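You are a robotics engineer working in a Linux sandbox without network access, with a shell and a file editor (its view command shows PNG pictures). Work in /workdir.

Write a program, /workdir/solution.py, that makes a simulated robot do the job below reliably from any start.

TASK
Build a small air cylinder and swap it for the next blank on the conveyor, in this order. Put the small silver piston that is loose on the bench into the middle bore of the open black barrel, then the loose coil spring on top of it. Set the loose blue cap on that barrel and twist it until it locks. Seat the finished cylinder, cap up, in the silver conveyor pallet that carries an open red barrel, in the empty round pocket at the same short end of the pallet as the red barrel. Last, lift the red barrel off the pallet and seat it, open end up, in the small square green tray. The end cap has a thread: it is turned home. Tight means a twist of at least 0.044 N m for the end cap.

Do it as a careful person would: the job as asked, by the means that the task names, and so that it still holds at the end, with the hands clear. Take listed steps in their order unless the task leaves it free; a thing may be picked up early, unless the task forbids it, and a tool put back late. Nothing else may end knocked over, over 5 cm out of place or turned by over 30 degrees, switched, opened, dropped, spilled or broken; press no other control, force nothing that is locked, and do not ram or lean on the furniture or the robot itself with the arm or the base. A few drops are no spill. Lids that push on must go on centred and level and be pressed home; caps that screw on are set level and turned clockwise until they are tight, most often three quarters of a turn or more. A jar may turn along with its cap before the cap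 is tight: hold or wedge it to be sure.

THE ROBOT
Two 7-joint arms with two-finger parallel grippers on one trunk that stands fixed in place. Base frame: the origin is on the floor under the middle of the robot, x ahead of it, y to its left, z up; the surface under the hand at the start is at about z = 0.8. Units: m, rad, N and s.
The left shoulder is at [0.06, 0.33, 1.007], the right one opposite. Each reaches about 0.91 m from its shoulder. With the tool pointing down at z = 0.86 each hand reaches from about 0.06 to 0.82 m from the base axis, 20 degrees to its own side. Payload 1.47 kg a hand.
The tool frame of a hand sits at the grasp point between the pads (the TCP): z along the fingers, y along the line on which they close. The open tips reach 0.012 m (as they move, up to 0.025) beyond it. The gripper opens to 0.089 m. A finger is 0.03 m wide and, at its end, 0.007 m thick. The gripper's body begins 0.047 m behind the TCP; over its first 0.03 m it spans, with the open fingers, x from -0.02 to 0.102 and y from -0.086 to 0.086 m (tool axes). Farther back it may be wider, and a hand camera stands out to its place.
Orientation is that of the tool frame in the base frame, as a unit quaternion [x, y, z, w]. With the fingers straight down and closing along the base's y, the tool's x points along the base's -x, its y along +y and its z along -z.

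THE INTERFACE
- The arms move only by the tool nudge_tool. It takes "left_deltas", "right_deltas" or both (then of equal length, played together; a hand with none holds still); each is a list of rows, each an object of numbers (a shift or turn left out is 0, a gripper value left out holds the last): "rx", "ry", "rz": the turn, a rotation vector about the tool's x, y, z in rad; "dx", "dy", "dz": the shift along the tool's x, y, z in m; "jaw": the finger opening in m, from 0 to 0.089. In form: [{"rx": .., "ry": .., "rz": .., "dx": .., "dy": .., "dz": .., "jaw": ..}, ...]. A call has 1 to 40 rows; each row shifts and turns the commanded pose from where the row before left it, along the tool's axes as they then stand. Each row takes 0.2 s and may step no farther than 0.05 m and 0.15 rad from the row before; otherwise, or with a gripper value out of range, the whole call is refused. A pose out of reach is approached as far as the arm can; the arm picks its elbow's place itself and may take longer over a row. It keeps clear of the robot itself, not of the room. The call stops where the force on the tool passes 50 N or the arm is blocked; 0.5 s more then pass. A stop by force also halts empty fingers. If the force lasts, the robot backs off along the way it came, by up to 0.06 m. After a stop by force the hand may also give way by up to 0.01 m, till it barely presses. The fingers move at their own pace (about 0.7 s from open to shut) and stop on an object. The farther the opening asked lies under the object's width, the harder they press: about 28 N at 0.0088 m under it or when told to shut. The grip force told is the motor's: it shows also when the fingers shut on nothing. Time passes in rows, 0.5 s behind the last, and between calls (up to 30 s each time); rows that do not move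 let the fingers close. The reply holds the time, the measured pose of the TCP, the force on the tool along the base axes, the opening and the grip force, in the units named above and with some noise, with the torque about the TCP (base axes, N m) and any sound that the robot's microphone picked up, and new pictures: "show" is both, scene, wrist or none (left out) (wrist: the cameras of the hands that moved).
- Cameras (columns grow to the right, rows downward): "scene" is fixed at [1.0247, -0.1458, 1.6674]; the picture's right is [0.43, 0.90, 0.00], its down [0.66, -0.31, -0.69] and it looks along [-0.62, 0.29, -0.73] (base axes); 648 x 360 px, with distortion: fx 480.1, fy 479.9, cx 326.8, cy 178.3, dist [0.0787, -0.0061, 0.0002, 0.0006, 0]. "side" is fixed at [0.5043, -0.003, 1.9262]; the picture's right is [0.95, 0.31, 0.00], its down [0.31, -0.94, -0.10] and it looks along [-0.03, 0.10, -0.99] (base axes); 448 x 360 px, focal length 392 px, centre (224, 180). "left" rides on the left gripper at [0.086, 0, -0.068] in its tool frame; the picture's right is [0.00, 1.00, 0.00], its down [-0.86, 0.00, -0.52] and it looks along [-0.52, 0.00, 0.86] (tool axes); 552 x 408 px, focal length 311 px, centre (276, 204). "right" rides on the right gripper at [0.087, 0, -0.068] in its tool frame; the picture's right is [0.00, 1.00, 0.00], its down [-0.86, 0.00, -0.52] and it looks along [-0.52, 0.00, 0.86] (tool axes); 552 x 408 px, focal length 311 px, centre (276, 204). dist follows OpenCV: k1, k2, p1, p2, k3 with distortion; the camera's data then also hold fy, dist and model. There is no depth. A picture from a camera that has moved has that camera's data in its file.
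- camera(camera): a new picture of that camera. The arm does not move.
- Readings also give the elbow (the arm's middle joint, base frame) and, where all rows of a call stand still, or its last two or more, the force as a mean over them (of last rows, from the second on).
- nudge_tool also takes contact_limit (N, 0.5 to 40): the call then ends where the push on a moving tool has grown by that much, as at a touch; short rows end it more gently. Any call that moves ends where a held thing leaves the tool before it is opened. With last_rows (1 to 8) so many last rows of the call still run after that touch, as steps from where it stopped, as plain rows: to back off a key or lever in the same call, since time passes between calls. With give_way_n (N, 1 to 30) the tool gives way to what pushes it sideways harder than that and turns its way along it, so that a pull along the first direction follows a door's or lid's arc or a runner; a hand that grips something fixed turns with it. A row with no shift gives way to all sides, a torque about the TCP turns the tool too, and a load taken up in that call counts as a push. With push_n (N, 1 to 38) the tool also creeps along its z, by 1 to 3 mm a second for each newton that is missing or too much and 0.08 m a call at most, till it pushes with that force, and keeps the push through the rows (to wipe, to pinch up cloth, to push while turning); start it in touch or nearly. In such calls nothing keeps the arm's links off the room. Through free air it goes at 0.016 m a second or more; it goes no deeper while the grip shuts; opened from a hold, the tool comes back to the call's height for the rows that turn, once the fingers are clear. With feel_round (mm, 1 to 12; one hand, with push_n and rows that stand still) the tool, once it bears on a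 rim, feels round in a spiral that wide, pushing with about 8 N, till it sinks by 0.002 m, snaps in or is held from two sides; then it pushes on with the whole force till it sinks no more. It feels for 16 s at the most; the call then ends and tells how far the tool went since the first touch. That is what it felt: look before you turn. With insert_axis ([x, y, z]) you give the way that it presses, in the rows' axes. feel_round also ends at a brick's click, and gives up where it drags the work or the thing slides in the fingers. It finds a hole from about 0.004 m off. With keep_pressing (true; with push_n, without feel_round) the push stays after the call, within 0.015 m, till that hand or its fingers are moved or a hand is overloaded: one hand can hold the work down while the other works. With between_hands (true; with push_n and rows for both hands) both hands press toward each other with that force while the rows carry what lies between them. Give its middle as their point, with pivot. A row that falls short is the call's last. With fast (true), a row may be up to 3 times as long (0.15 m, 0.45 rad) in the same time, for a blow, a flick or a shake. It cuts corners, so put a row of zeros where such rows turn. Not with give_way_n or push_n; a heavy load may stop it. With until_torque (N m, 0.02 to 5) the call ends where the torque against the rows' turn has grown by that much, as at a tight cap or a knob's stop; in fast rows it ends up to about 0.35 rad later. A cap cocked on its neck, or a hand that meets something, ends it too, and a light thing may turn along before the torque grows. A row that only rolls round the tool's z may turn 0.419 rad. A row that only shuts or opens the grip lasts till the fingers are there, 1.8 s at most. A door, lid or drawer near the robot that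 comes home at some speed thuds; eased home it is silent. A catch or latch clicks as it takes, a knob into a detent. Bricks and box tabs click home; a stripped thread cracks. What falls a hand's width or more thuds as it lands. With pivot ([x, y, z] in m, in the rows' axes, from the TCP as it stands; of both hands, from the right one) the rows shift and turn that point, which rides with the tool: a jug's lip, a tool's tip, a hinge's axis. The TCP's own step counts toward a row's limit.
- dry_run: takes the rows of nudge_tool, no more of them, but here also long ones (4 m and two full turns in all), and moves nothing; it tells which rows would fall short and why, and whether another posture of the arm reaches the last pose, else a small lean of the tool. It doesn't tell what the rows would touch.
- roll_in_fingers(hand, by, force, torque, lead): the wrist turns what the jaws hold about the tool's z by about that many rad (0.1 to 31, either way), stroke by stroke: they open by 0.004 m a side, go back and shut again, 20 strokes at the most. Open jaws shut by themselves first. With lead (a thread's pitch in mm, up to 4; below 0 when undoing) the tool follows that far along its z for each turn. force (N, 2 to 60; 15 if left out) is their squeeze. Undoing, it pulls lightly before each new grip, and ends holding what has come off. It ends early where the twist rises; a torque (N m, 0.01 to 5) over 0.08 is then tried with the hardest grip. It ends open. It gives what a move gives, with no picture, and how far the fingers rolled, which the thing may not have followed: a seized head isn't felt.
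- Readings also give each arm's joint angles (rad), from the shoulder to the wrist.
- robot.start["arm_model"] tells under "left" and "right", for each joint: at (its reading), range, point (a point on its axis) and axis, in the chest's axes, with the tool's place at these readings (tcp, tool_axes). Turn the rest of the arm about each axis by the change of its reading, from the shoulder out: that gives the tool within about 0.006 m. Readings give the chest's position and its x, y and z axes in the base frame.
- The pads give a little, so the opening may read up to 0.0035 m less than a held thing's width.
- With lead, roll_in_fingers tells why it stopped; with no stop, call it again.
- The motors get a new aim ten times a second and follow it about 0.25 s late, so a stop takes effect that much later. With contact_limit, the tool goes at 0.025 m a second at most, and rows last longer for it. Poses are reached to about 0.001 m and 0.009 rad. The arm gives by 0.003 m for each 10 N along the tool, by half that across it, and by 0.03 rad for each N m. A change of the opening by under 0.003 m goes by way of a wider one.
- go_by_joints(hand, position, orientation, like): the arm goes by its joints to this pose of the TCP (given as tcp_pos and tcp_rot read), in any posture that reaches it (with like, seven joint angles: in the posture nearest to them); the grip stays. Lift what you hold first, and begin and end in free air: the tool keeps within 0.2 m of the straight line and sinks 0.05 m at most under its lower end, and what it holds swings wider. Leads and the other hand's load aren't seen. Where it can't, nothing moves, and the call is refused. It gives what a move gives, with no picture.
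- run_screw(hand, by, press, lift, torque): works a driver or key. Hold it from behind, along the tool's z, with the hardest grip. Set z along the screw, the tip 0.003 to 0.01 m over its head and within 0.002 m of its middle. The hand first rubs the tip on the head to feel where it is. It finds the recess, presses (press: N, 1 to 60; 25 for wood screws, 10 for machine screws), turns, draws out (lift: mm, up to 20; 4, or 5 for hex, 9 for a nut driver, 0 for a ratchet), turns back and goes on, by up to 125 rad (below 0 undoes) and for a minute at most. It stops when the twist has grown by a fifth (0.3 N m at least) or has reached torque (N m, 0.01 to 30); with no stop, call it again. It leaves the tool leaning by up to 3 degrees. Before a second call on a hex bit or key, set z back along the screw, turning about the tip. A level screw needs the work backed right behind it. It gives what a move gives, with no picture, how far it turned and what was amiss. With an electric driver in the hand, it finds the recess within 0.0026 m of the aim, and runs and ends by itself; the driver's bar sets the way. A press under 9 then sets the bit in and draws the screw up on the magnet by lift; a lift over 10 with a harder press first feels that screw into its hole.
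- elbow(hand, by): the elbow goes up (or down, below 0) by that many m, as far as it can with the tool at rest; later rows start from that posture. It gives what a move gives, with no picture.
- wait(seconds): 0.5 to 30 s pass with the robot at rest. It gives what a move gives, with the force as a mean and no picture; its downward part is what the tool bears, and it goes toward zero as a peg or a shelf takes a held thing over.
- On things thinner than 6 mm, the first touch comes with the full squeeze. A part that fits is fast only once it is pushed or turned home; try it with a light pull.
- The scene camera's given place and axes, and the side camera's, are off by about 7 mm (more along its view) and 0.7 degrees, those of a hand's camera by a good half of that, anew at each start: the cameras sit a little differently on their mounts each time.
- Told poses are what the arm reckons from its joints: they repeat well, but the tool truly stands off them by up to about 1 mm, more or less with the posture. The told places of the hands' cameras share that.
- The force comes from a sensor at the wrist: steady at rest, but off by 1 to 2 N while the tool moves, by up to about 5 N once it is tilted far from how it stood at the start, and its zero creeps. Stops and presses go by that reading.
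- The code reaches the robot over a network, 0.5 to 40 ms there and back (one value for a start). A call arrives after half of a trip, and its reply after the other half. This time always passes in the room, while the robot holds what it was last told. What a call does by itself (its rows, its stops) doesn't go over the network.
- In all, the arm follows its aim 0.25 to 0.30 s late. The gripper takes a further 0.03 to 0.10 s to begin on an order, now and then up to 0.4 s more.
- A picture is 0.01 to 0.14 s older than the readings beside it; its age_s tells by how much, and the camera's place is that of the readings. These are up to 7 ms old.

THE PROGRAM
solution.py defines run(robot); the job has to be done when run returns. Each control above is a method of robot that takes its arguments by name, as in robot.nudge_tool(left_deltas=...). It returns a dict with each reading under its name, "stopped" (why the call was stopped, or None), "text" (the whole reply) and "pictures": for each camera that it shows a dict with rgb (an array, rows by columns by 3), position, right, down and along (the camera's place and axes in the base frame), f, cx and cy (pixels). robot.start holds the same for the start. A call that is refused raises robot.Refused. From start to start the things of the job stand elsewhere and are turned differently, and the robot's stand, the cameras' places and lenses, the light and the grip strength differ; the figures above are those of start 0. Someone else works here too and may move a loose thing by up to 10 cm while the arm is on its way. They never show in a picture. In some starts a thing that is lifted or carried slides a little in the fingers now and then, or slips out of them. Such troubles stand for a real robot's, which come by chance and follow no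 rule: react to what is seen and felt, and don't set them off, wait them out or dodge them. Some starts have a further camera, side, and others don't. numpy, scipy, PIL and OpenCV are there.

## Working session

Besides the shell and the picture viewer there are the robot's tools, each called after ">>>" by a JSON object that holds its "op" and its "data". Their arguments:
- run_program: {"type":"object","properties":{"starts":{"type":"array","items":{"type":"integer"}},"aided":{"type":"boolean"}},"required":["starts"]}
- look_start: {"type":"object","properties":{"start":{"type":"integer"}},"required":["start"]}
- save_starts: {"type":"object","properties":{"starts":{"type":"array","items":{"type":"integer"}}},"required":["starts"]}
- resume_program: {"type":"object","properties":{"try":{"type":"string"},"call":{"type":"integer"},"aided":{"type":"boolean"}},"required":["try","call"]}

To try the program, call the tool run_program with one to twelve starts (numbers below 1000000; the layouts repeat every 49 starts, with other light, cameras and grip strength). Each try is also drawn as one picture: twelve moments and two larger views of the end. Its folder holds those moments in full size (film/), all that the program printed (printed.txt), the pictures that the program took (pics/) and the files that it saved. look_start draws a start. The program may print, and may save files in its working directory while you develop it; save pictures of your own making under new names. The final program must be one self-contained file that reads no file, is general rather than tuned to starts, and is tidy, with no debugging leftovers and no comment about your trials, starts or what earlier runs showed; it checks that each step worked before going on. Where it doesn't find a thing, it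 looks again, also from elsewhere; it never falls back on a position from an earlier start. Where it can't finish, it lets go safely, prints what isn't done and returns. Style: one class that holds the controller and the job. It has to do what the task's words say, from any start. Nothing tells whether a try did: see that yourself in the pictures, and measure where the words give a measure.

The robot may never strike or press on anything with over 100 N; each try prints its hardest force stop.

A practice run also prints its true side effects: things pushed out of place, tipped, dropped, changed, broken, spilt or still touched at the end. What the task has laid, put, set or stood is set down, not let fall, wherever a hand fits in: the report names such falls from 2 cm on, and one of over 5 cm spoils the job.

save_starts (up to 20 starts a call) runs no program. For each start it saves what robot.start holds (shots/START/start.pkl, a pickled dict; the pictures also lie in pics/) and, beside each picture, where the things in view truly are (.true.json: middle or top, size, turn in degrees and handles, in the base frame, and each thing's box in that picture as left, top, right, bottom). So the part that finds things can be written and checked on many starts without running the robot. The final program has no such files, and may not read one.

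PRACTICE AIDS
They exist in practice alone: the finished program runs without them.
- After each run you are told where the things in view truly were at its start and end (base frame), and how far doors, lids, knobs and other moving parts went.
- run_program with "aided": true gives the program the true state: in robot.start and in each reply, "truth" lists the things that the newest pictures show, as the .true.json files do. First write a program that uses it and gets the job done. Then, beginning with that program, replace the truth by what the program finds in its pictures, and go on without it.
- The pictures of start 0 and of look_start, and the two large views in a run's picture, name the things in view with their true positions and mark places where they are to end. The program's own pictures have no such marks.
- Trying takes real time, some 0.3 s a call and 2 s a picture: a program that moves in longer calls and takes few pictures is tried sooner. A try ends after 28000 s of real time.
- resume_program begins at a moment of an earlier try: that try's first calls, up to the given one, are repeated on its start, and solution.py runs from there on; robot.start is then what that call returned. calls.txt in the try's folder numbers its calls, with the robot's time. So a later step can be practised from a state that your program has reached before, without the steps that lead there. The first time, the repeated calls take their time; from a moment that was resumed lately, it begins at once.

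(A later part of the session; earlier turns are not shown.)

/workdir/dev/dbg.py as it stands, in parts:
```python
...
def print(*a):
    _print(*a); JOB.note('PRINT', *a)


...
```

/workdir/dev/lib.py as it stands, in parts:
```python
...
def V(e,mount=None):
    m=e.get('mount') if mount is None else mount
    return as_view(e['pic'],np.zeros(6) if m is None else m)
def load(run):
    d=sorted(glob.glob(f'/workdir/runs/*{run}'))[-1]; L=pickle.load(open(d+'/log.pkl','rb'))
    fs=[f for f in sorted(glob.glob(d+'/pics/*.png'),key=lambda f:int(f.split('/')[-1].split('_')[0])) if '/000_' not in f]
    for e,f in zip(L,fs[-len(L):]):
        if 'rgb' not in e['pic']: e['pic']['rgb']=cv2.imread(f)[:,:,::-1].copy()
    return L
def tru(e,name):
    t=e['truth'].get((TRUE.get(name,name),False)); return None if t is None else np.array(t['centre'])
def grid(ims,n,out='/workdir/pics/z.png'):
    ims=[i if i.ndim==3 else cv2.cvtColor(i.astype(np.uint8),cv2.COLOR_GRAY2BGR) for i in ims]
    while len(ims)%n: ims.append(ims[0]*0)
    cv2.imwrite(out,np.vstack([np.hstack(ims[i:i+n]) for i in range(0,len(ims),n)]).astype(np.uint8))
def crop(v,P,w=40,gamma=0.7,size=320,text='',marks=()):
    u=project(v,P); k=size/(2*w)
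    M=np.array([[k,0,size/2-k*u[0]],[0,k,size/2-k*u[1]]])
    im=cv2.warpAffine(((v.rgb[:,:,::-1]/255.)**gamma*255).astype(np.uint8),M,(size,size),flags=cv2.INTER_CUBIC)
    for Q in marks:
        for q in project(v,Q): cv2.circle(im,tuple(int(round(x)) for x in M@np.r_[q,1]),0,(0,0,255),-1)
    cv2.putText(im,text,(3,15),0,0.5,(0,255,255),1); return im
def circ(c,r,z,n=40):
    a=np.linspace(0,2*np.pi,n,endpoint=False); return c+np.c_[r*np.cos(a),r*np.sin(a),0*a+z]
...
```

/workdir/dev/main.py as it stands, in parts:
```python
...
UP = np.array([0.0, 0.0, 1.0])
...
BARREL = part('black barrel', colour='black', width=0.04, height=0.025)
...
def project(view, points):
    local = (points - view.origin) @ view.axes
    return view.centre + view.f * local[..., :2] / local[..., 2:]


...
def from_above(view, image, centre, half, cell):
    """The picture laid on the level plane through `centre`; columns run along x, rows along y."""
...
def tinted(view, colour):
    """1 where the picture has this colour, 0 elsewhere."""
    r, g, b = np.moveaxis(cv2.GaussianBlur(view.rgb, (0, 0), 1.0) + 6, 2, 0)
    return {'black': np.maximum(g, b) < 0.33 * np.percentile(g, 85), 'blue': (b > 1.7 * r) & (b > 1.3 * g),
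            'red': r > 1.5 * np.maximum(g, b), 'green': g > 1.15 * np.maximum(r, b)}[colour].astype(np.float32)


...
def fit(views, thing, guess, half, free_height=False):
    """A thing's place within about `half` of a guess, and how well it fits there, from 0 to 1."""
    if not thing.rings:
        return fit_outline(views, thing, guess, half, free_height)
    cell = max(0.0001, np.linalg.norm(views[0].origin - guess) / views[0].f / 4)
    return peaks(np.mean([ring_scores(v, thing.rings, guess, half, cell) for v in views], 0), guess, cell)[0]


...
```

```bash
cd /workdir && cat runs/019_start4/say.txt | cut -c1-200 | head -120
```

```text
   0.0 STEP call 0 None
   0.0    leads black barrel [[0.502, -0.175, 0.8]] off [4.4 6.8] tilt 0
   7.7 look 0 overview<search<use_hand_for call 3
   7.7    leads black barrel [[0.503, -0.179, 0.8]] off [4.8 3.3] tilt 0
   7.7    leads piston [[0.317, -0.304, 0.8], [0.257, -0.194, 0.8], [0.378, 0.127, 0.8]] off [  58.  -103.5] tilt 0
  10.6 look 1 overview<search<use_hand_for call 5
  10.6    leads piston [[0.262, -0.194, 0.8], [0.324, -0.308, 0.8]] off [2.9 6.7] tilt 0
  14.1 look 2 calibrate<take_for<load call 8
  15.7 look 3 calibrate<take_for<load call 10
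  18.4 look 4 calibrate<take_for<load call 12
  21.0 look 5 calibrate<take_for<load call 14
  22.6 look 6 calibrate<take_for<load call 16
  22.6 mount [-6.3 -4.  10.8 -1.6  7.4 -5.2] [ 0.4985 -0.181   0.8   ] 0.85
  25.1 look 7 locate<pick<take_for call 18
  28.1 look 8 locate<pick<take_for call 20
  29.6 look 9 locate<pick<take_for call 22
  29.6    located piston None [('piston', 0.22), ('spring', 0.48)]
  29.6 PRINT Trouble: that is the spring, not the piston.
  30.9    leads piston [[0.257, -0.194, 0.8], [0.378, 0.127, 0.8], [0.571, 0.426, 0.8]] off [-2.3  7.1] tilt 0
  35.2 look 10 overview<search<use_hand_for call 26
  35.2    leads piston [[0.257, -0.199, 0.8]] off [-2.4  2.2] tilt 0
  40.5 look 11 locate<pick<take_for call 29
  43.5 look 12 locate<pick<take_for call 31
  44.9 look 13 locate<pick<take_for call 33
  44.9    located piston [ 0.2585 -0.1998  0.8   ] [('piston', 0.33), ('spring', 0.18)] off [-0.5  1.2] tilt 0
  44.9    roomiest 120 [0.19, 0.21, 0.17, 0.12, 0.1, 0.13]
  55.0 PICKED piston call 38 right [0.2517, -0.2021, 0.8702] F [0.0, -0.3, 0.3] jaw 0.0079 28.0 
  60.8 look 14 locate<insert<load call 42 slid [ 0.1 -1.2  0.1] 2
  60.8    located black barrel [ 0.4986 -0.1815  0.8   ] [('black barrel', 0.8)] off [0.6 0.5] tilt 0
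  60.8    in hand [ 1.   0.2 -0. ] 0.52911913
  65.6    centred in 1 [-0.1 -0.1]
  69.9    PECK piston True z 10.9 F [0.4, -0.3, 1.2] call 47
  74.0 look 15 locate<in_bore<load call 51
  74.0    located black barrel [ 0.4976 -0.1818  0.8   ] [('black barrel', 0.77)] off [0.6 1.2] tilt 0
  74.0    in bore True 1.25
  74.0 STEP call 51 right
  77.5 look 16 locate<pick<take_for call 53
  80.5 look 17 locate<pick<take_for call 55
  82.0 look 18 locate<pick<take_for call 57
  82.0    located spring [ 0.3187 -0.3088  0.8   ] [('piston', 0.22), ('spring', 0.46)] off [-0.3  1.2] tilt 0
  89.0 PICKED spring call 62 right [0.3183, -0.3089, 0.8658] F [-0.5, -0.3, 0.0] jaw 0.0151 24.8 
  92.8 look 19 locate<insert<load call 65 slid [-0.  -0.8  2.9] 3
  92.8    located black barrel [ 0.4976 -0.182   0.8   ] [('black barrel', 0.76)] off [0.6 1. ] tilt 0
  92.8    in hand [0.9 0.6 0. ] 0.41220015
  97.7    centred in 1 [-0.1  0. ]
 101.2    PECK spring True z 15.4 F [-0.3, -0.5, 0.9] call 70
 105.3 look 20 locate<in_bore<load call 74
 109.9 look 21 overview<miss<locate call 78
 109.9    located black barrel None [('black barrel', 0.3)]
 109.9 PRINT Trouble: the black barrel is not where it was seen.
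 110.8    leads black barrel []
 113.7 look 22 overview<search<use_hand_for call 81
 113.7    leads black barrel []
 116.2 look 23 overview<search<use_hand_for call 83
 116.2    leads black barrel []
 119.4 look 24 overview<search<use_hand_for call 85
 119.4    leads black barrel []
 130.9 look 25 overview<search<use_hand_for call 90
 130.9    leads black barrel []
 138.3 look 26 overview<search<use_hand_for call 93
 138.3    leads black barrel []
 140.8 look 27 overview<search<use_hand_for call 95
 140.8    leads black barrel []
 148.4 look 28 overview<search<use_hand_for call 99
 148.4    leads black barrel []
 151.9 look 29 overview<search<use_hand_for call 102
 151.9    leads black barrel []
 157.7 look 30 overview<search<use_hand_for call 105
 157.7    leads black barrel []
 160.0 look 31 overview<search<use_hand_for call 107
 160.0    leads black barrel []
 163.0 look 32 overview<search<use_hand_for call 109
 163.0    leads black barrel []
 165.5 look 33 overview<search<use_hand_for call 111
 165.5    leads black barrel []
 173.9 look 34 overview<search<use_hand_for call 116
 173.9    leads black barrel []
 176.4 look 35 overview<search<use_hand_for call 118
 176.4    leads black barrel []
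 182.8 look 36 overview<search<use_hand_for call 122
 182.8    leads black barrel []
 185.3 look 37 overview<search<use_hand_for call 124
 185.3    leads black barrel []
 185.3 PRINT Trouble: the black barrel is nowhere to be seen.
 186.3    leads black barrel []
 192.7 look 38 overview<search<use_hand_for call 128
 192.7    leads black barrel [[0.501, -0.186, 0.8]] off [ 3.6 -4.5] tilt 0
 195.0 look 39 overview<search<use_hand_for call 130
 195.0    leads black barrel [[0.5, -0.185, 0.8]] off [ 2.8 -3.4] tilt 0
 195.0    leads spring [[0.56, -0.466, 0.8], [0.516, 0.08, 0.8]] off [  63.5 -284. ] tilt 0
 205.8 look 40 overview<search<use_hand_for call 135
 205.8    leads spring []
 211.5 look 41 overview<search<use_hand_for call 138
 211.5    leads spring [[0.42, 0.155, 0.8]] off [-77.5 337.5] tilt 0
 213.5 look 42 overview<search<use_hand_for call 140
 213.5    leads spring [[0.633, -0.494, 0.8]] off [ 136.1 -311.8] tilt 0
 218.1 look 43 overview<search<use_hand_for call 143
 218.1    leads spring [[0.526, -0.501, 0.8]] off [  28.7 -318.6] tilt 0
 220.1 look 44 overview<search<use_hand_for call 145
 220.1    leads spring []
 223.3 look 45 overview<search<use_hand_for call 147
 223.3    leads spring []
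 225.9 look 46 overview<search<use_hand_for call 149
 225.9    leads spring []
 234.6 look 47 overview<search<use_hand_for call 153
 234.6    leads spring [[0.5, 0.17, 0.8], [0.478, 0.456, 0.8]] off [  2.9 351.7] tilt 0
 236.4 look 48 overview<search<use_hand_for call 155
 236.4    leads spring [[0.666, 0.089, 0.8]] off [168.9 271.5] tilt 0
 239.0 look 49 overview<search<use_hand_for call 157
 239.0    leads spring [[0.464, 0.365, 0.8], [0.495, 0.736, 0.8]] off [-33.3 547.5] tilt 0
 242.8 look 50 overview<search<use_hand_for call 160
 242.8    leads spring [[0.705, 0.456, 0.8], [0.314, 0.178, 0.8]] off [207.9 638.2] tilt 0
 246.4 look 51 overview<search<use_hand_for call 162
 246.4    leads spring []
 250.2 look 52 overview<search<use_hand_for call 164
 250.2    leads spring [[0.288, 0.147, 0.8], [0.284, 0.213, 0.8]] off [-209.4  328.7] tilt 0
 253.9 look 53 overview<search<use_hand_for call 166
 253.9    leads spring []
 256.3 look 54 overview<search<use_hand_for call 168
 256.3    leads spring [[0.404, 0.441, 0.8], [0.133, 0.67, 0.8]] off [-93.1 623. ] tilt 0
```

```bash
cd /workdir && cat runs/019_start8/say.txt | cut -c1-200 | head -150
```

```text
   0.0 STEP call 0 None
   0.0    leads black barrel [[0.454, -0.135, 0.8]] off [-0.3  2.4] tilt 0
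   7.6 look 0 overview<search<use_hand_for call 3
   7.6    leads black barrel [[0.454, -0.134, 0.8]] off [0.4 2.5] tilt 0
   7.6    leads piston [[0.372, -0.074, 0.8], [0.304, -0.026, 0.8], [0.368, 0.164, 0.8]] off [ 65.7 -47.8] tilt 0
   9.8 look 1 overview<search<use_hand_for call 5
   9.8    leads piston [[0.306, -0.024, 0.8], [0.371, -0.074, 0.8], [0.638, -0.53, 0.8]] off [-0.1  2. ] tilt 0
  13.0 look 2 calibrate<take_for<load call 8
  14.5 look 3 calibrate<take_for<load call 10
  17.1 look 4 calibrate<take_for<load call 12
  19.7 look 5 calibrate<take_for<load call 14
  21.3 look 6 calibrate<take_for<load call 16
  21.3 mount [-1.5  1.5  0.2  1.7 -1.9  6.3] [ 0.4543 -0.137   0.8   ] 0.9238
  23.5 look 7 locate<pick<take_for call 18
  26.4 look 8 locate<pick<take_for call 20
  27.8 look 9 locate<pick<take_for call 22
  27.8    located piston None [('piston', 0.23), ('spring', 0.35)]
  27.8 PRINT Trouble: that is the spring, not the piston.
  29.0    leads piston [[0.306, -0.024, 0.8], [0.368, 0.164, 0.8], [0.513, -0.243, 0.8]] off [-0.1  2. ] tilt 0
  33.0 look 10 overview<search<use_hand_for call 26
  33.0    leads piston [[0.305, -0.028, 0.8]] off [-1.4 -2. ] tilt 0
  39.3 look 11 locate<pick<take_for call 30
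  42.3 look 12 locate<pick<take_for call 32
  43.6 look 13 locate<pick<take_for call 34
  47.0 look 14 overview<miss<locate call 37
  47.0    located piston None [('piston', 0.26), ('spring', 0.21)]
  47.0 PRINT Trouble: the piston is not where it was seen.
  47.8    leads piston [[0.586, -0.481, 0.8], [0.368, 0.164, 0.8], [0.513, -0.243, 0.8]] off [ 280.  -455.5] tilt 0
  53.7 look 15 overview<search<use_hand_for call 41
  53.7    leads piston [[0.559, -0.621, 0.8], [0.56, -0.557, 0.8]] off [ 253.3 -595.3] tilt 0
  59.4 look 16 overview<search<use_hand_for call 44
  59.4    leads piston [[0.31, 0.204, 0.8], [0.556, 0.19, 0.8]] off [  3.7 229.9] tilt 0
  62.8 look 17 overview<search<use_hand_for call 46
  62.8    leads piston [[0.536, -0.403, 0.8], [0.637, -0.404, 0.8], [0.54, -0.308, 0.8]] off [ 230.2 -376.8] tilt 0
  65.4 look 18 overview<search<use_hand_for call 48
  65.4    leads piston []
  67.9 look 19 overview<search<use_hand_for call 50
  67.9    leads piston [[0.57, -0.513, 0.8], [0.542, -0.306, 0.8], [0.475, -0.2, 0.8]] off [ 264.3 -487.1] tilt 0
  71.3 look 20 overview<search<use_hand_for call 52
  71.3    leads piston [[0.532, -0.499, 0.8], [0.311, -0.981, 0.8]] off [ 226.2 -473.5] tilt 0
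  73.7 look 21 overview<search<use_hand_for call 54
  73.7    leads piston [[0.539, -0.311, 0.8], [0.622, -0.461, 0.8]] off [ 233.3 -285. ] tilt 0
  78.8 look 22 locate<pick<take_for call 57
  81.8 look 23 locate<pick<take_for call 59
  83.1 look 24 locate<pick<take_for call 61
  87.6 look 25 overview<miss<locate call 65
  87.6    located piston None [('piston', 0.14), ('spring', 0.16)]
  87.6 PRINT Trouble: the piston is not where it was seen.
  88.4    leads piston [[0.536, -0.403, 0.8], [0.532, -0.499, 0.8], [0.637, -0.404, 0.8]] off [ 230.2 -376.8] tilt 0
  91.3 look 26 overview<search<use_hand_for call 68
  91.3    leads piston []
  94.2 look 27 overview<search<use_hand_for call 71
  94.2    leads piston [[0.612, -0.453, 0.8]] off [ 305.7 -426.7] tilt 0
  96.2 look 28 overview<search<use_hand_for call 73
  96.2    leads piston [[0.526, -0.444, 0.8]] off [ 219.7 -418.2] tilt 0
  99.7 look 29 overview<search<use_hand_for call 75
  99.7    leads piston []
 103.4 look 30 overview<search<use_hand_for call 78
 103.4    leads piston [[0.63, -0.496, 0.8], [0.622, -0.513, 0.8]] off [ 323.7 -469.6] tilt 0
 106.8 look 31 overview<search<use_hand_for call 80
 106.8    leads piston [[0.551, -0.618, 0.8], [0.554, -0.556, 0.8]] off [ 244.5 -591.6] tilt 0
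 108.1 look 32 overview<search<use_hand_for call 82
 108.1    leads piston [[0.551, -0.617, 0.8], [0.385, -0.97, 0.8]] off [ 245.5 -591.1] tilt 0
 111.1 look 33 overview<search<use_hand_for call 84
 111.1    leads piston []
 113.6 look 34 overview<search<use_hand_for call 86
 113.6    leads piston []
 117.9 look 35 overview<search<use_hand_for call 88
 117.9    leads piston [[0.282, 0.238, 0.8], [0.474, 0.46, 0.8]] off [-23.8 264.1] tilt 0
 120.6 look 36 overview<search<use_hand_for call 91
 120.6    leads piston [[0.465, 0.16, 0.8], [0.252, 0.223, 0.8], [0.744, 0.405, 0.8]] off [158.6 185.9] tilt 0
 130.5 look 37 overview<search<use_hand_for call 95
 130.5    leads piston []
 132.8 look 38 overview<search<use_hand_for call 97
 132.8    leads piston []
 135.8 look 39 overview<search<use_hand_for call 99
 135.8    leads piston []
 138.2 look 40 overview<search<use_hand_for call 101
 138.2    leads piston []
 142.8 look 41 overview<search<use_hand_for call 103
 142.8    leads piston [[0.46, 0.255, 0.8]] off [154.3 280.8] tilt 0
 145.7 look 42 overview<search<use_hand_for call 105
 145.7    leads piston [[0.569, 0.447, 0.8]] off [263.1 472.7] tilt 0
 148.7 look 43 overview<search<use_hand_for call 107
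 148.7    leads piston [[0.424, 0.247, 0.8]] off [118.  272.5] tilt 0
 151.7 look 44 overview<search<use_hand_for call 109
 151.7    leads piston [[0.383, 0.171, 0.8], [0.599, 0.451, 0.8]] off [ 76.5 197.1] tilt 0
 159.4 look 45 overview<search<use_hand_for call 113
 159.4    leads piston []
 163.1 look 46 overview<search<use_hand_for call 116
 163.1    leads piston [[0.264, -0.423, 0.8], [0.503, -0.442, 0.8]] off [ -42.3 -397.2] tilt 0
 167.4 look 47 overview<search<use_hand_for call 119
 167.4    leads piston [[0.202, -0.741, 0.8], [0.257, -0.636, 0.8], [0.203, -0.758, 0.8]] off [-104.  -714.9] tilt 0
 169.8 look 48 overview<search<use_hand_for call 121
 169.8    leads piston [[0.261, -0.633, 0.8]] off [ -45.2 -606.7] tilt 0
 175.5 look 49 overview<search<use_hand_for call 124
 175.5    leads piston [[0.241, 0.293, 0.8], [0.257, -0.241, 0.8], [0.361, 0.318, 0.8]] off [-64.5 318.8] tilt 0
 179.3 look 50 overview<search<use_hand_for call 126
 179.3    leads piston [[0.429, 0.192, 0.8], [0.225, 0.253, 0.8], [0.495, 0.29, 0.8]] off [122.6 218. ] tilt 0
 184.2 look 51 overview<search<use_hand_for call 129
 184.2    leads piston []
 188.9 look 52 overview<search<use_hand_for call 132
 188.9    leads piston [[0.29, 0.26, 0.8], [0.484, 0.473, 0.8]] off [-15.5 286.2] tilt 0
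 199.9 look 53 overview<search<use_hand_for call 137
 199.9    leads piston [[0.697, 0.344, 0.8], [0.324, 0.44, 0.8], [0.734, 0.362, 0.8]] off [391.1 370.2] tilt 0
 203.1 look 54 overview<search<use_hand_for call 139
 203.1    leads piston [[0.791, 0.309, 0.8], [0.762, 0.285, 0.8], [0.895, 0.263, 0.8]] off [484.6 335. ] tilt 0
 206.3 look 55 overview<search<use_hand_for call 141
 206.3    leads piston []
 209.5 look 56 overview<search<use_hand_for call 143
 209.5    leads piston [[0.74, 0.27, 0.8], [0.876, 0.248, 0.8], [0.775, 0.298, 0.8]] off [433.6 295.5] tilt 0
 215.0 look 57 overview<search<use_hand_for call 146
 215.0    leads piston [[-0.096, 0.32, 0.8]] off [-402.3  345.8] tilt 0
 219.0 look 58 overview<search<use_hand_for call 148
 219.0    leads piston [[-0.318, -0.082, 0.8], [-0.305, -0.046, 0.8], [-0.501, -0.034, 0.8]] off [-623.9  -55.6] tilt 0
 224.1 look 59 overview<search<use_hand_for call 150
 224.1    leads piston [[0.326, 0.48, 0.8]] off [ 20.1 506.1] tilt 0
 227.5 look 60 overview<search<use_hand_for call 152
 227.5    leads piston []
 227.5 PRINT Trouble: the piston is nowhere to be seen.
 228.5    leads piston []
 233.2 look 61 overview<search<use_hand_for call 156
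 233.2    leads piston [[0.3, -0.03, 0.8]] off [-5.9 -4.1] tilt 0
 234.5 look 62 overview<search<use_hand_for call 158
 234.5    leads piston [[0.303, -0.029, 0.8]] off [-2.6 -2.7] tilt 0
 238.1 look 63 calibrate<take_for<load call 161
 240.8 look 64 calibrate<take_for<load call 164
 244.6 look 65 calibrate<take_for<load call 167
 247.2 look 66 calibrate<take_for<load call 169
 248.7 look 67 calibrate<take_for<load call 171
 248.7 mount [ 0.9  2.1 -7.8  1.   6.   4.2] [ 0.4533 -0.1365  0.8   ] 0.9595
 250.9 look 68 locate<pick<take_for call 173
 253.9 look 69 locate<pick<take_for call 175
 255.3 look 70 locate<pick<take_for call 177
 255.3    located piston [ 0.3056 -0.0254  0.8   ] [('piston', 0.43), ('spring', 0.21)] off [-0.4  0.6] tilt 0
 265.1 PICKED piston call 182 left [0.3004, -0.0198, 0.8692] F [1.1, -0.3, 0.2] jaw 0.0077 27.4 
 270.9 look 71 locate<insert<load call 186 slid [ 0.1 -0.6  0.1] 0
 270.9    located black barrel [ 0.4531 -0.1366  0.8   ] [('black barrel', 0.96)] off [-0.9  0.4] tilt 0
 270.9    in hand [0.8 0.2 0. ] 0.89651114
 277.9    centred in 3 [-0.1  0. ]
 282.3    PECK piston True z 10.2 F [0.6, 0.0, 1.2] call 193
 286.4 look 72 locate<in_bore<load call 197
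 286.4    located black barrel [ 0.4521 -0.1354  0.8   ] [('black barrel', 0.95)] off [-0.9  0.6] tilt 0
 286.4    in bore True 1.2586
 286.4 STEP call 197 left
 289.4 look 73 locate<pick<take_for call 199
 292.4 look 74 locate<pick<take_for call 201
 293.7 look 75 locate<pick<take_for call 203
 293.7    located spring [ 0.3681 -0.0747  0.8   ] [('piston', 0.26), ('spring', 0.5)] off [-0.9  0.3] tilt 0
 300.5 PICKED spring call 208 left [0.368, -0.074, 0.8649] F [0.2, -0.1, 0.2] jaw 0.0151 26.9 
```

```bash
cd /workdir && cat > dev/t.py <<'E'
exec(open('/workdir/dev/lib.py').read())
L=load('019_start4')
ims=[]
for i in (14,15,19,20):
    e=L[i]; v=V(e); c=tru(e,'black barrel').copy(); c[2]=0.8
    ims.append(crop(v,c+0.012*UP,w=110,text=str(i),size=400))
    print(i,c,fit([v],BARREL,np.array([0.4976,-0.182,0.8]),0.012),fit([v],BARREL,np.array([0.4976,-0.182,0.8]),0.004))
for i in (14,15,19,20):
    e=L[i]; v=V(e); c=tru(e,'black barrel').copy(); c[2]=0.8
    t=from_above(v,tinted(v,'black'),c+0.0125*UP,0.06,0.0003)
    ims.append(cv2.resize(np.nan_to_num(t,nan=0.5)*255,(400,400)))
grid(ims,4)
E
python dev/t.py
```

```text
14 [ 0.5  -0.18  0.8 ] (array([ 0.5 , -0.18,  0.8 ]), 0.8095238095238095) (array([ 0.5 , -0.18,  0.8 ]), 0.7857142857142857)
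15 [ 0.5  -0.18  0.8 ] (array([ 0.5 , -0.18,  0.8 ]), 0.7738095238095238) (array([ 0.5 , -0.18,  0.8 ]), 0.7738095238095238)
19 [ 0.5  -0.18  0.8 ] (array([ 0.5 , -0.18,  0.8 ]), 0.7738095238095238) (array([ 0.5 , -0.18,  0.8 ]), 0.7738095238095238)
20 [ 0.5  -0.18  0.8 ] (array([ 0.5 , -0.18,  0.8 ]), 0.2976190476190476) (array([ 0.5 , -0.18,  0.8 ]), 0.8214285714285714)
```

View /workdir/pics/z.png

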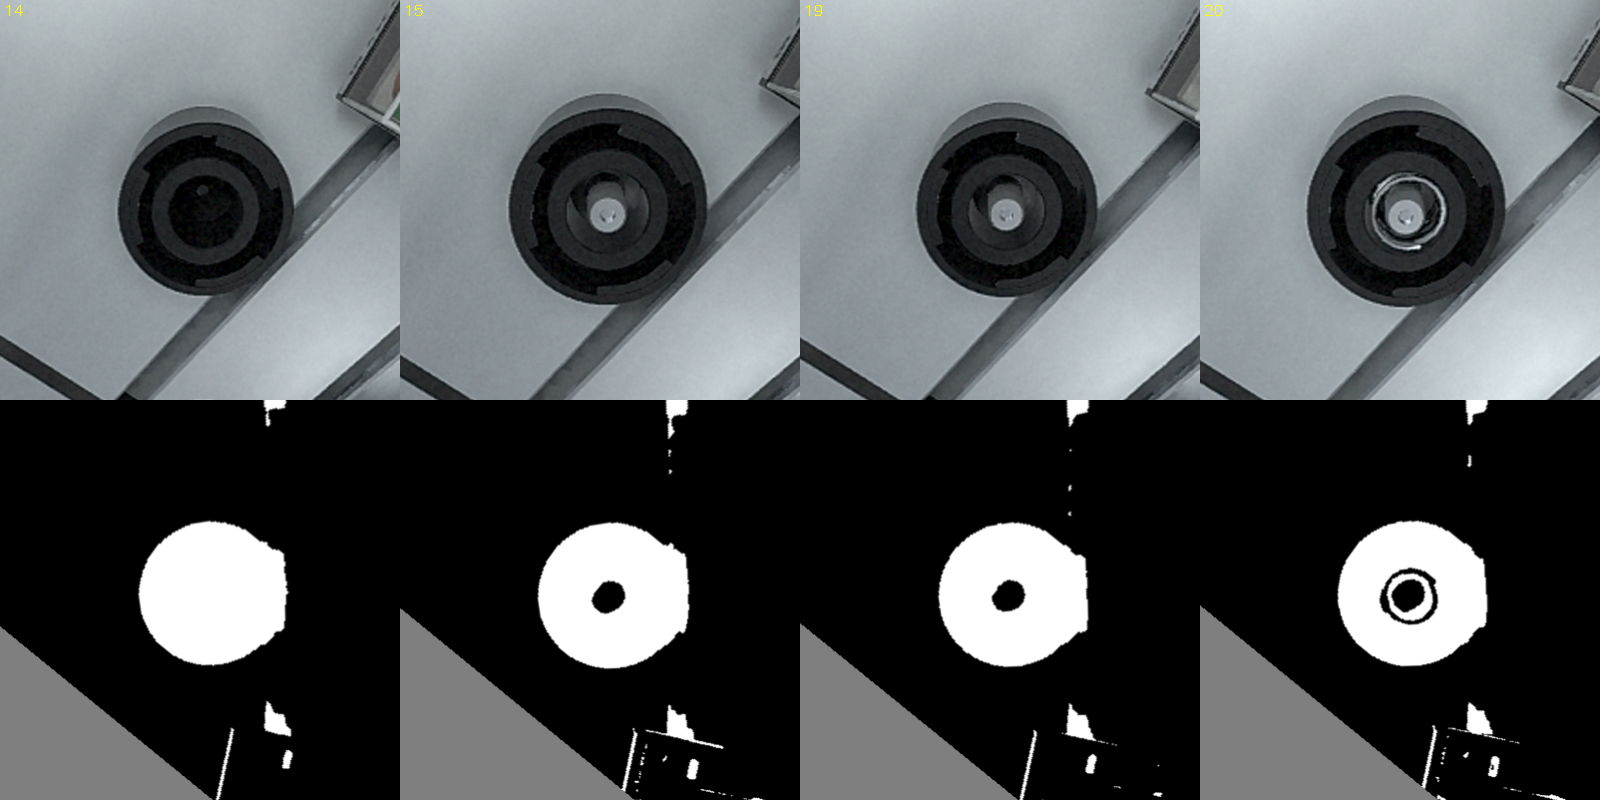

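```bash
cd /workdir && grep -n "out of reach" -B3 runs/019_start4/say.txt | cut -c1-260 | head -40; echo; grep -n "red barrel\|STOP\|out of reach" runs/019_start8/say.txt | cut -c1-260 | head -70
```

```text
269- 560.3    leads spring []
270- 564.1 look 129 overview<search<use_hand_for call 350
271- 564.1    leads spring [[0.01, 0.185, 0.8]] off [-487.1  366.9] tilt 0
272: 568.3 PRINT Trouble: a pose is out of reach.
--
321- 679.3    leads spring []
322- 679.3 PRINT Trouble: the spring is nowhere to be seen.
323- 680.3    leads spring []
324: 683.7 PRINT Trouble: a pose is out of reach.
325- 684.5    leads spring []
326: 685.2 PRINT Trouble: a pose is out of reach.
327- 686.0    leads spring []
328: 686.8 PRINT Trouble: a pose is out of reach.
329- 687.6    leads spring []
330: 688.4 PRINT Trouble: a pose is out of reach.
331- 688.4 STEP call 419 left
332: 689.2 PRINT Trouble: a pose is out of reach.
333: 690.8 PRINT Trouble: a pose is out of reach.
334: 692.3 PRINT Trouble: a pose is out of reach.
335: 693.9 PRINT Trouble: a pose is out of reach.
336: 695.5 PRINT Trouble: a pose is out of reach.
337: 697.1 PRINT Trouble: a pose is out of reach.
338: 698.6 PRINT Trouble: a pose is out of reach.
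339: 700.2 PRINT Trouble: a pose is out of reach.
340: 701.8 PRINT Trouble: a pose is out of reach.
341: 703.3 PRINT Trouble: a pose is out of reach.

201: 425.9    leads red barrel []
203: 432.3    leads red barrel []
205: 435.1    leads red barrel [[0.664, -0.574, 0.746], [0.733, -0.761, 0.595]] off [ -46.5 -782.4] tilt 0
207: 441.6    leads red barrel [[0.609, -0.736, 0.815]] off [-101.6 -943.6] tilt 0
210: 448.0 STOP call 314 right [0.6715, -0.6692, 0.8876] F [0.6, -0.1, 1.8] jaw 0.0892 1.0 stopped in row 2 (right hand): the force on the tool passed its limit at 58 N (the readings are from after the stop); the commande
215: 449.8    leads red barrel [[0.609, -0.736, 0.815], [0.733, -0.761, 0.595]] off [-101.6 -943.6] tilt 0
223: 456.1    leads red barrel [[0.618, -0.698, 0.815]] off [ -92.7 -905.6] tilt 0
232: 464.1    located red barrel [ 0.6133 -0.6829  0.8534] [('red barrel', 0.64)] off [ -97.7 -890.9] tilt 0
290: 512.9    located red barrel None [('red barrel', 0.41)]
291: 512.9 PRINT Trouble: the red barrel is not where it was seen.
294: 513.6    leads red barrel [[0.618, -0.698, 0.815], [0.62, -0.717, 0.791], [0.609, -0.736, 0.815]] off [ -92.7 -905.6] tilt 0
298: 518.8    leads red barrel [[0.616, -0.705, 0.808]] off [ -94.5 -912.9] tilt 0
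316: 536.8    located red barrel None [('red barrel', 0.0)]
317: 536.8 PRINT Trouble: the red barrel is not where it was seen.
320: 537.6    leads red barrel [[0.609, -0.736, 0.815]] off [-101.6 -943.6] tilt 0
324: 543.0    leads red barrel []
330: 551.6    leads red barrel [[0.733, 0.217, 0.955]] off [21.8  9.2] tilt 0
334: 554.8    leads red barrel [[0.722, 0.213, 0.957], [0.742, 0.222, 0.941], [0.773, -0.785, 0.59]] off [10.9  4.7] tilt 0
337: 556.7    located red barrel None []
338: 556.7 PRINT Trouble: a pose is out of reach.
343: 558.6    located red barrel None []
344: 558.6 PRINT Trouble: a pose is out of reach.
349: 560.5    located red barrel None []
350: 560.5 PRINT Trouble: a pose is out of reach.
355: 562.2    located red barrel None []
356: 562.2 PRINT Trouble: a pose is out of reach.
361: 563.9    located red barrel None []
362: 563.9 PRINT Trouble: a pose is out of reach.
367: 565.4    located red barrel None []
368: 565.4 PRINT Trouble: a pose is out of reach.
389: 587.0 PRINT Not done: seating the cylinder in the pallet; seating the red barrel in the tray.
```

```bash
cd /workdir && grep -n "cylinder\|pocket\|in hand" runs/019_start6/say.txt | cut -c1-200 | tail -60
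```

```text
21:  48.2    in hand [0.1 0.6 0. ] 0.6178688
38:  88.7    in hand [-2.2  1.9 -0. ] 0.45985067
56: 127.8    in hand [ 0.6  0.6 -0. ] 1.0
61: 138.4    in hand [-0.3 -0.   0. ] 0.9028
66: 148.2    in hand [-0.6 -0.1 -0. ] 0.9306
71: 160.0    in hand [ 0.5 -0.6  0. ] 0.8333
76: 168.6    in hand [-0.1 -0.5 -0. ] 0.8472
81: 184.4    located cylinder [0.3552 0.2767 0.8   ] [('cylinder', 1.0)] off [-0.8  0.7] tilt 0
103: 243.1 look 35 locate<search_pocket<seat_cylinder call 169
104: 244.5 look 36 locate<search_pocket<seat_cylinder call 171
106: 246.1 look 37 search_pocket<seat_cylinder call 173
107: 250.7 look 38 locate<pick<seat_cylinder call 176
108: 250.7    located cylinder [0.3621 0.2755 0.8   ] [('cylinder', 1.0)] off [-0.9  1.5] tilt 0
109: 258.5 PICKED cylinder call 181 left [0.3616, 0.2755, 0.8675] F [-0.4, -0.5, -0.2] jaw 0.0396 27.7 
111: 265.6    located pocket [0.3432 0.7329 0.9647] [('pocket', 0.85)] off [-0.8  0.9] tilt None
112: 265.6    in hand [ 1.  -0.2 -0. ] 0.75
114: 275.4    PECK cylinder True z 171.4 F [-0.3, 0.3, -0.2] call 192
116: 278.5    located pocket [0.3429 0.7332 0.9647] [('pocket', 0.85)] off [-1.1  1.2] tilt None
117: 278.5    in hand [-0.5  0.  -0. ] 0.7917
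119: 286.2    PECK cylinder True z 171.9 F [-0.3, 0.2, 0.9] call 202
121: 289.4    located pocket [0.3429 0.7332 0.9647] [('pocket', 0.85)] off [-1.1  1.2] tilt None
122: 289.4    in hand [-0.4  0.   0. ] 0.7917
124: 298.7    PECK cylinder True z 169.6 F [-0.7, 0.5, 0.4] call 213
126: 301.9    located pocket [0.343  0.7331 0.9647] [('pocket', 0.86)] off [-1.   1.1] tilt None
127: 301.9    in hand [ 0.7 -0.2 -0. ] 0.7778
129: 308.4    PECK cylinder True z 172.2 F [-0.2, 0.3, 0.4] call 222
131: 311.6    located pocket [0.3432 0.7331 0.9647] [('pocket', 0.88)] off [-0.8  1.1] tilt None
132: 311.6    in hand [-0.4 -0.1  0. ] 0.7778
134: 318.0    PECK cylinder True z 172.1 F [0.0, 0.2, 0.8] call 231
136: 321.1    located pocket [0.3429 0.7332 0.9647] [('pocket', 0.85)] off [-1.1  1.2] tilt None
137: 321.1    in hand [0.1 0.2 0. ] 0.7639
139: 332.2    PECK cylinder True z 172.2 F [-0.6, -0.5, 0.3] call 244
140: 345.7    PECK cylinder True z 0.1 F [-0.9, 0.0, 0.3] call 249
141: 348.4 PRINT Trouble: the cylinder did not go into the pocket.
142: 350.8 look 45 locate<pick<seat_cylinder call 254
143: 350.8    located cylinder [0.3622 0.2767 0.8   ] [('cylinder', 1.0)] off [-0.8  1.7] tilt 0
144: 358.4 PICKED cylinder call 259 left [0.3618, 0.2764, 0.8676] F [-0.7, 0.3, -0.4] jaw 0.0396 28.1 
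146: 365.5    located pocket [0.343  0.7329 0.9647] [('pocket', 0.86)] off [-1.   0.9] tilt None
147: 365.5    in hand [ 1. -0. -0.] 0.7639
149: 373.5    PECK cylinder True z 165.1 F [-0.7, 0.6, 0.5] call 267
150: 378.1 look 47 locate<seat<seat_cylinder call 272
151: 379.5 look 48 locate<seat<seat_cylinder call 274
152: 379.5    located cylinder [0.3432 0.7334 0.9662] [('cylinder', 0.99)] off [-0.8  0.4] tilt 0
164: 403.3    in hand [-1.3  0.2 -0. ] 0.8452
```

```bash
cd /workdir && sed -n 105,150p runs/019_start6/say.txt | cut -c1-200; cat > dev/t.py <<'E'
exec(open('/workdir/dev/lib.py').read())
L=load('019_start6')
ims=[]
for i in (39,40,44,46):
    e=L[i]; v=V(e); at,ax=e['pose']; base=at+ax@e['held'][1]
    im=cv2.resize(((v.rgb[:,:,::-1]/255.)**0.7*255).astype(np.uint8),None,fx=1.4,fy=1.4,interpolation=cv2.INTER_CUBIC)
    for q in project(v,circ(base,0.02,0.029)): cv2.circle(im,tuple(int(round(x)) for x in (q+0.5)*1.4-0.5),1,(0,0,255),-1)
    for q in project(v,circ(np.array([0.343,0.733,0.9647]),0.021,0.007)): cv2.circle(im,tuple(int(round(x)) for x in (q+0.5)*1.4-0.5),1,(0,255,0),-1)
    ims.append(im)
    print(i,e['truth'][('narrow-bore barrel',False)],base,ax[:,2])
grid(ims,2)
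E
python dev/t.py
```

```text
 244.5    located red barrel [0.39   0.6861 0.9647] [('red barrel', 0.88)] off [-1.   1.1] tilt 0
 246.1 look 37 search_pocket<seat_cylinder call 173
 250.7 look 38 locate<pick<seat_cylinder call 176
 250.7    located cylinder [0.3621 0.2755 0.8   ] [('cylinder', 1.0)] off [-0.9  1.5] tilt 0
 258.5 PICKED cylinder call 181 left [0.3616, 0.2755, 0.8675] F [-0.4, -0.5, -0.2] jaw 0.0396 27.7 
 265.6 look 39 locate<insert<seat call 184 slid [0.7 0.  1.9] 1
 265.6    located pocket [0.3432 0.7329 0.9647] [('pocket', 0.85)] off [-0.8  0.9] tilt None
 265.6    in hand [ 1.  -0.2 -0. ] 0.75
 273.7    centred in 4 [-0.1 -0.2]
 275.4    PECK cylinder True z 171.4 F [-0.3, 0.3, -0.2] call 192
 278.5 look 40 locate<insert<seat call 196 slid [-0.3  0.5  2.3] 0
 278.5    located pocket [0.3429 0.7332 0.9647] [('pocket', 0.85)] off [-1.1  1.2] tilt None
 278.5    in hand [-0.5  0.  -0. ] 0.7917
 284.3    centred in 2 [-0.   0.1]
 286.2    PECK cylinder True z 171.9 F [-0.3, 0.2, 0.9] call 202
 289.4 look 41 locate<insert<seat call 206 slid [0.4 0.5 1.7] 0
 289.4    located pocket [0.3429 0.7332 0.9647] [('pocket', 0.85)] off [-1.1  1.2] tilt None
 289.4    in hand [-0.4  0.   0. ] 0.7917
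 296.4    centred in 3 [0.1 0.2]
 298.7    PECK cylinder True z 169.6 F [-0.7, 0.5, 0.4] call 213
 301.9 look 42 locate<insert<seat call 217 slid [ 0.9 -0.4  2.6] 0
 301.9    located pocket [0.343  0.7331 0.9647] [('pocket', 0.86)] off [-1.   1.1] tilt None
 301.9    in hand [ 0.7 -0.2 -0. ] 0.7778
 306.6    centred in 1 [-0.1 -0.1]
 308.4    PECK cylinder True z 172.2 F [-0.2, 0.3, 0.4] call 222
 311.6 look 43 locate<insert<seat call 226 slid [-0.1 -0.4  2.2] 0
 311.6    located pocket [0.3432 0.7331 0.9647] [('pocket', 0.88)] off [-0.8  1.1] tilt None
 311.6    in hand [-0.4 -0.1  0. ] 0.7778
 316.3    centred in 1 [0.  0.2]
 318.0    PECK cylinder True z 172.1 F [0.0, 0.2, 0.8] call 231
 321.1 look 44 locate<insert<seat call 235 slid [0.7 0.4 2.4] 0
 321.1    located pocket [0.3429 0.7332 0.9647] [('pocket', 0.85)] off [-1.1  1.2] tilt None
 321.1    in hand [0.1 0.2 0. ] 0.7639
 330.3    centred in 5 [-0.1 -0.1]
 332.2    PECK cylinder True z 172.2 F [-0.6, -0.5, 0.3] call 244
 345.7    PECK cylinder True z 0.1 F [-0.9, 0.0, 0.3] call 249
 348.4 PRINT Trouble: the cylinder did not go into the pocket.
 350.8 look 45 locate<pick<seat_cylinder call 254
 350.8    located cylinder [0.3622 0.2767 0.8   ] [('cylinder', 1.0)] off [-0.8  1.7] tilt 0
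 358.4 PICKED cylinder call 259 left [0.3618, 0.2764, 0.8676] F [-0.7, 0.3, -0.4] jaw 0.0396 28.1 
 365.5 look 46 locate<insert<seat call 262 slid [1.3 0.5 2.1] 0
 365.5    located pocket [0.343  0.7329 0.9647] [('pocket', 0.86)] off [-1.   0.9] tilt None
 365.5    in hand [ 1. -0. -0.] 0.7639
 370.3    centred in 1 [ 0.2 -0.1]
 373.5    PECK cylinder True z 165.1 F [-0.7, 0.6, 0.5] call 267
 378.1 look 47 locate<seat<seat_cylinder call 272
39 {'name': 'narrow-bore barrel', 'centre': [0.317, 0.771, 1.032], 'size': [0.04, 0.04, 0.025], 'yaw': -50.0, 'tilt': 1, 'foot_top_z': [1.019, 1.044]} [0.32 0.77 1.02] [-0.  0. -1.]
40 {'name': 'narrow-bore barrel', 'centre': [0.316, 0.77, 1.032], 'size': [0.04, 0.04, 0.025], 'yaw': -50.0, 'tilt': 0, 'foot_top_z': [1.02, 1.045]} [0.32 0.77 1.02] [ 0.  0. -1.]
44 {'name': 'narrow-bore barrel', 'centre': [0.317, 0.77, 1.032], 'size': [0.04, 0.04, 0.025], 'yaw': -50.0, 'tilt': 0, 'foot_top_z': [1.02, 1.045]} [0.32 0.77 1.02] [ 0. -0. -1.]
46 {'name': 'narrow-bore barrel', 'centre': [0.317, 0.77, 1.032], 'size': [0.04, 0.04, 0.025], 'yaw': -80.0, 'tilt': 0, 'foot_top_z': [1.02, 1.045]} [0.32 0.77 1.02] [-0.    0.01 -1.  ]
```

View /workdir/pics/z.png

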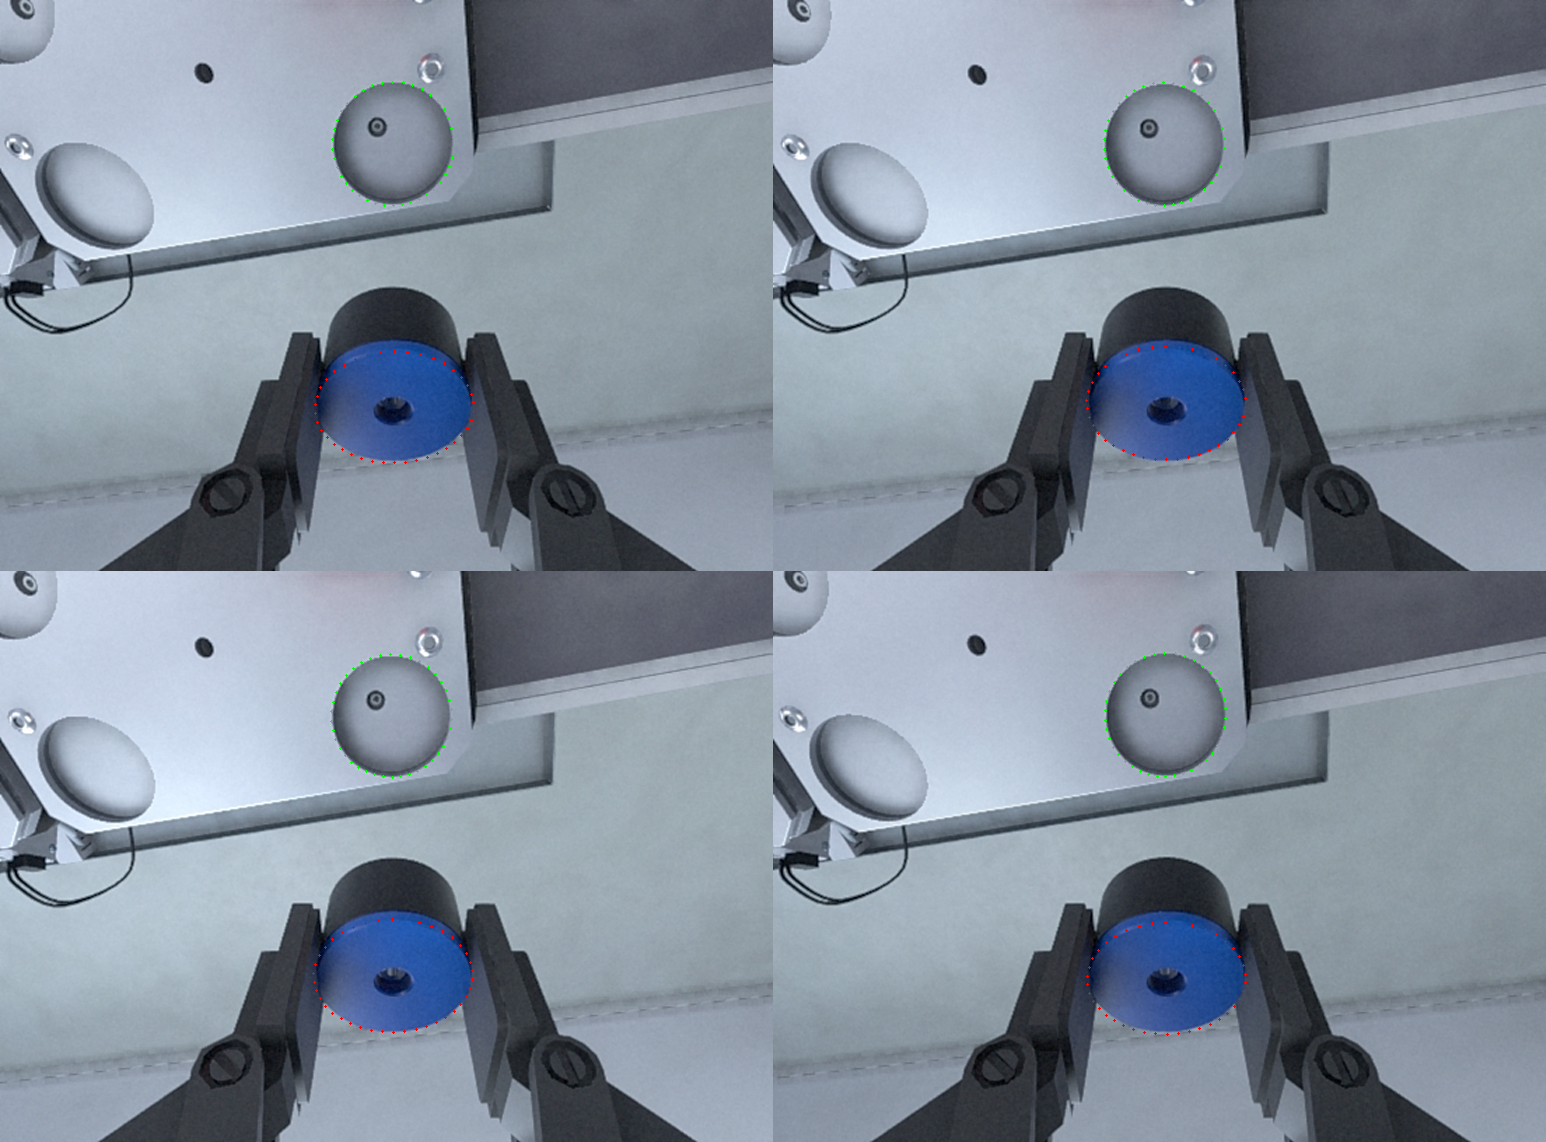

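```bash
cd /workdir && sed -n 186,198p runs/019_start6/calls.txt | cut -c1-220; cat dev/base.py | head -40; cat dev/e8.py; ls runs/019_start6 runs/019_start7/film
```

```text
186 268.0 s nudge_tool
187 269.1 s nudge_tool
188 270.3 s nudge_tool
189 271.4 s nudge_tool
190 272.6 s nudge_tool
191 273.7 s nudge_tool
192 275.4 s nudge_tool
193 276.2 s nudge_tool
194 277.1 s nudge_tool
195 278.5 s nudge_tool
196 278.5 s camera
197 279.5 s nudge_tool
198 280.9 s nudge_tool
import numpy as np, cv2, pickle
from scipy.spatial.transform import Rotation as Rot

def down(heading, tilt=0.0):
    return (Rot.from_euler('z', heading) * Rot.from_euler('y', tilt)).as_matrix() @ np.diag([-1., 1., -1.])
def tip(w):
    y=0.0355-(0.0889-w)/2
    return 0.012+np.sqrt(0.055**2-y*y)-0.042
class Base:
    def __init__(s, robot):
        s.robot = robot; s.r = robot.start; s.log = []; s.out=open('say.txt','w')
        s.truth = {}
        s.note(robot.start); s.cmd={h:s.pose(h) for h in ('left','right')}
    def say(s,*a):
        print(*a,file=s.out,flush=True)
    def st(s,h,tag):
        r=s.r; s.say(tag, r['time_s'], r[h+'_tcp_pos'], r[h+'_tcp_rot'], 'F',r[h+'_ft_force'], 'M',r[h+'_moment'], r[h+'_opening'], r[h+'_grasp_force'], (r['stopped'] or '')[:70], [l for l in r['text'].split('\n') if not l.startswith(('left','right','time','chest','stopped'))] or '')
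    def note(s, r):
        if 'left_tcp_pos' in r or 'right_tcp_pos' in r:
            s.r = {**s.r, **r}
        for t in r.get('truth', []) or []:
            s.truth[(t['name'], 'top' in t)] = t
        return r
    def pose(s, h):
        return np.array(s.r[h+'_tcp_pos']), Rot.from_quat(s.r[h+'_tcp_rot']).as_matrix()
    def rows(s, p0, R0, p1, R1, step=0.04, turn=0.14, jaw=None):
        rv = Rot.from_matrix(R0.T @ R1).as_rotvec()
        n = max(1, int(np.ceil(max(np.linalg.norm(p1-p0)/step, np.linalg.norm(rv)/turn))))
        out = []
        for i in range(n):
            R = R0 @ Rot.from_rotvec(rv*i/n).as_matrix()
            d = R.T @ (p1-p0)/n
            row = dict(zip(('dx','dy','dz','rx','ry','rz'), map(float, (*d, *(rv/n)))))
            if jaw is not None: row['jaw'] = jaw
            out.append(row)
        return out
    def nudge(s, h, rows, **kw):
        return s.note(s.robot.nudge_tool(**{h+'_deltas': rows}, **kw))
    def move(s, h, p, R=None, step=0.04, turn=0.14, jaw=None, hold=0, tag='move', **kw):
        p0, R0 = s.cmd[h]
def run(robot):
    b = Base(robot); h='right'; Z=np.array([0,0,1.])
    def rel():
        c,k=b.truth[('end cap',False)],b.truth[('narrow-bore barrel',False)]
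        b.say('     rel',(c['yaw']-k['yaw'])%120-120,'cap',c['centre'],c['tilt'],'bar',k['centre'],k['yaw'])
        return c['yaw']-k['yaw']
    try:
        B=b.T('narrow-bore barrel'); 
        want,F,mode={367:(-66,20,'top'),416:(-80,20,'top'),425:(-72,20,'rim')}[int(round(B[0]*1000))]
        c=b.T('end cap'); c[2]=0.8
        for i in range(2):
            b.move(h,c+0.1*Z,down(-0.5),jaw=0.05); b.look(h); c=b.T('end cap'); c[2]=0.8
        b.settle(h,c+(0.0045+tip(0.04))*Z,n=1)
        b.jaw(h,0.028)
        b.move(h,b.cmd[h][0]+0.06*Z,hold=2)
        for i in range(2):
            B=b.T('narrow-bore barrel'); B[2]=0.8
            b.move(h,B+(0.06+tip(0.04))*Z,hold=2); b.look(h)
        d=(want-rel()+60)%120-60
        b.move(h,B+(0.034+tip(0.04))*Z,down(-0.5+np.radians(d)),hold=2)
        b.settle(h,B+(0.034+tip(0.04))*Z,n=2)
        b.move(h,b.cmd[h][0]-0.012*Z,step=0.001,contact_limit=3,tag='on'); b.look(h,'on'); rel()
        b.jaw(h,0.05); p=b.pose(h)[0]
        b.move(h,p+0.01*Z); b.look(h,'on'); rel()
        b.jaw(h,0.022)
        b.move(h,b.cmd[h][0]-0.012*Z,step=0.001,contact_limit=2,tag='touch top'); p=b.pose(h)[0]
        if mode=='rim':
            b.move(h,p+0.003*Z); b.jaw(h,0.048); b.move(h,p-0.0033*Z); b.jaw(h,0.028); p=b.pose(h)[0]
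        for tq,n in ((0.02,8),(0.03,8),(0.04,8),(0.04,8),(0.05,8),(0.06,8),(0.08,8),(0.1,8),(0.13,8),(0.03,-8),(0.05,-8),(0.07,-8),(0.03,-8),(0.1,-8),(0.03,-8)):
            b.move(h,p,tag=None)
            b.nudge(h,[{'dz':0.0}]*6+[{'rz':0.035*np.sign(n)}]*abs(n),push_n=F,until_torque=tq); b.st(h,f'turn {tq} {n}')
            b.cmd[h]=b.pose(h)
            b.look(h,'turn'); rel()
        b.jaw(h,0.05); b.cmd[h]=b.pose(h); b.move(h,b.cmd[h][0]+0.06*Z); b.look(h,'after'); rel()
    finally:
        b.save()
runs/019_start6:
calls.txt
film
film.png
log.pkl
pics
printed.txt
say.txt
solution.py

runs/019_start7/film:
00_0s.png
01_19s.png
02_42s.png
03_58s.png
04_75s.png
05_99s.png
06_119s.png
07_150s.png
08_179s.png
09_212s.png
10_265s.png
11_309s.png
```

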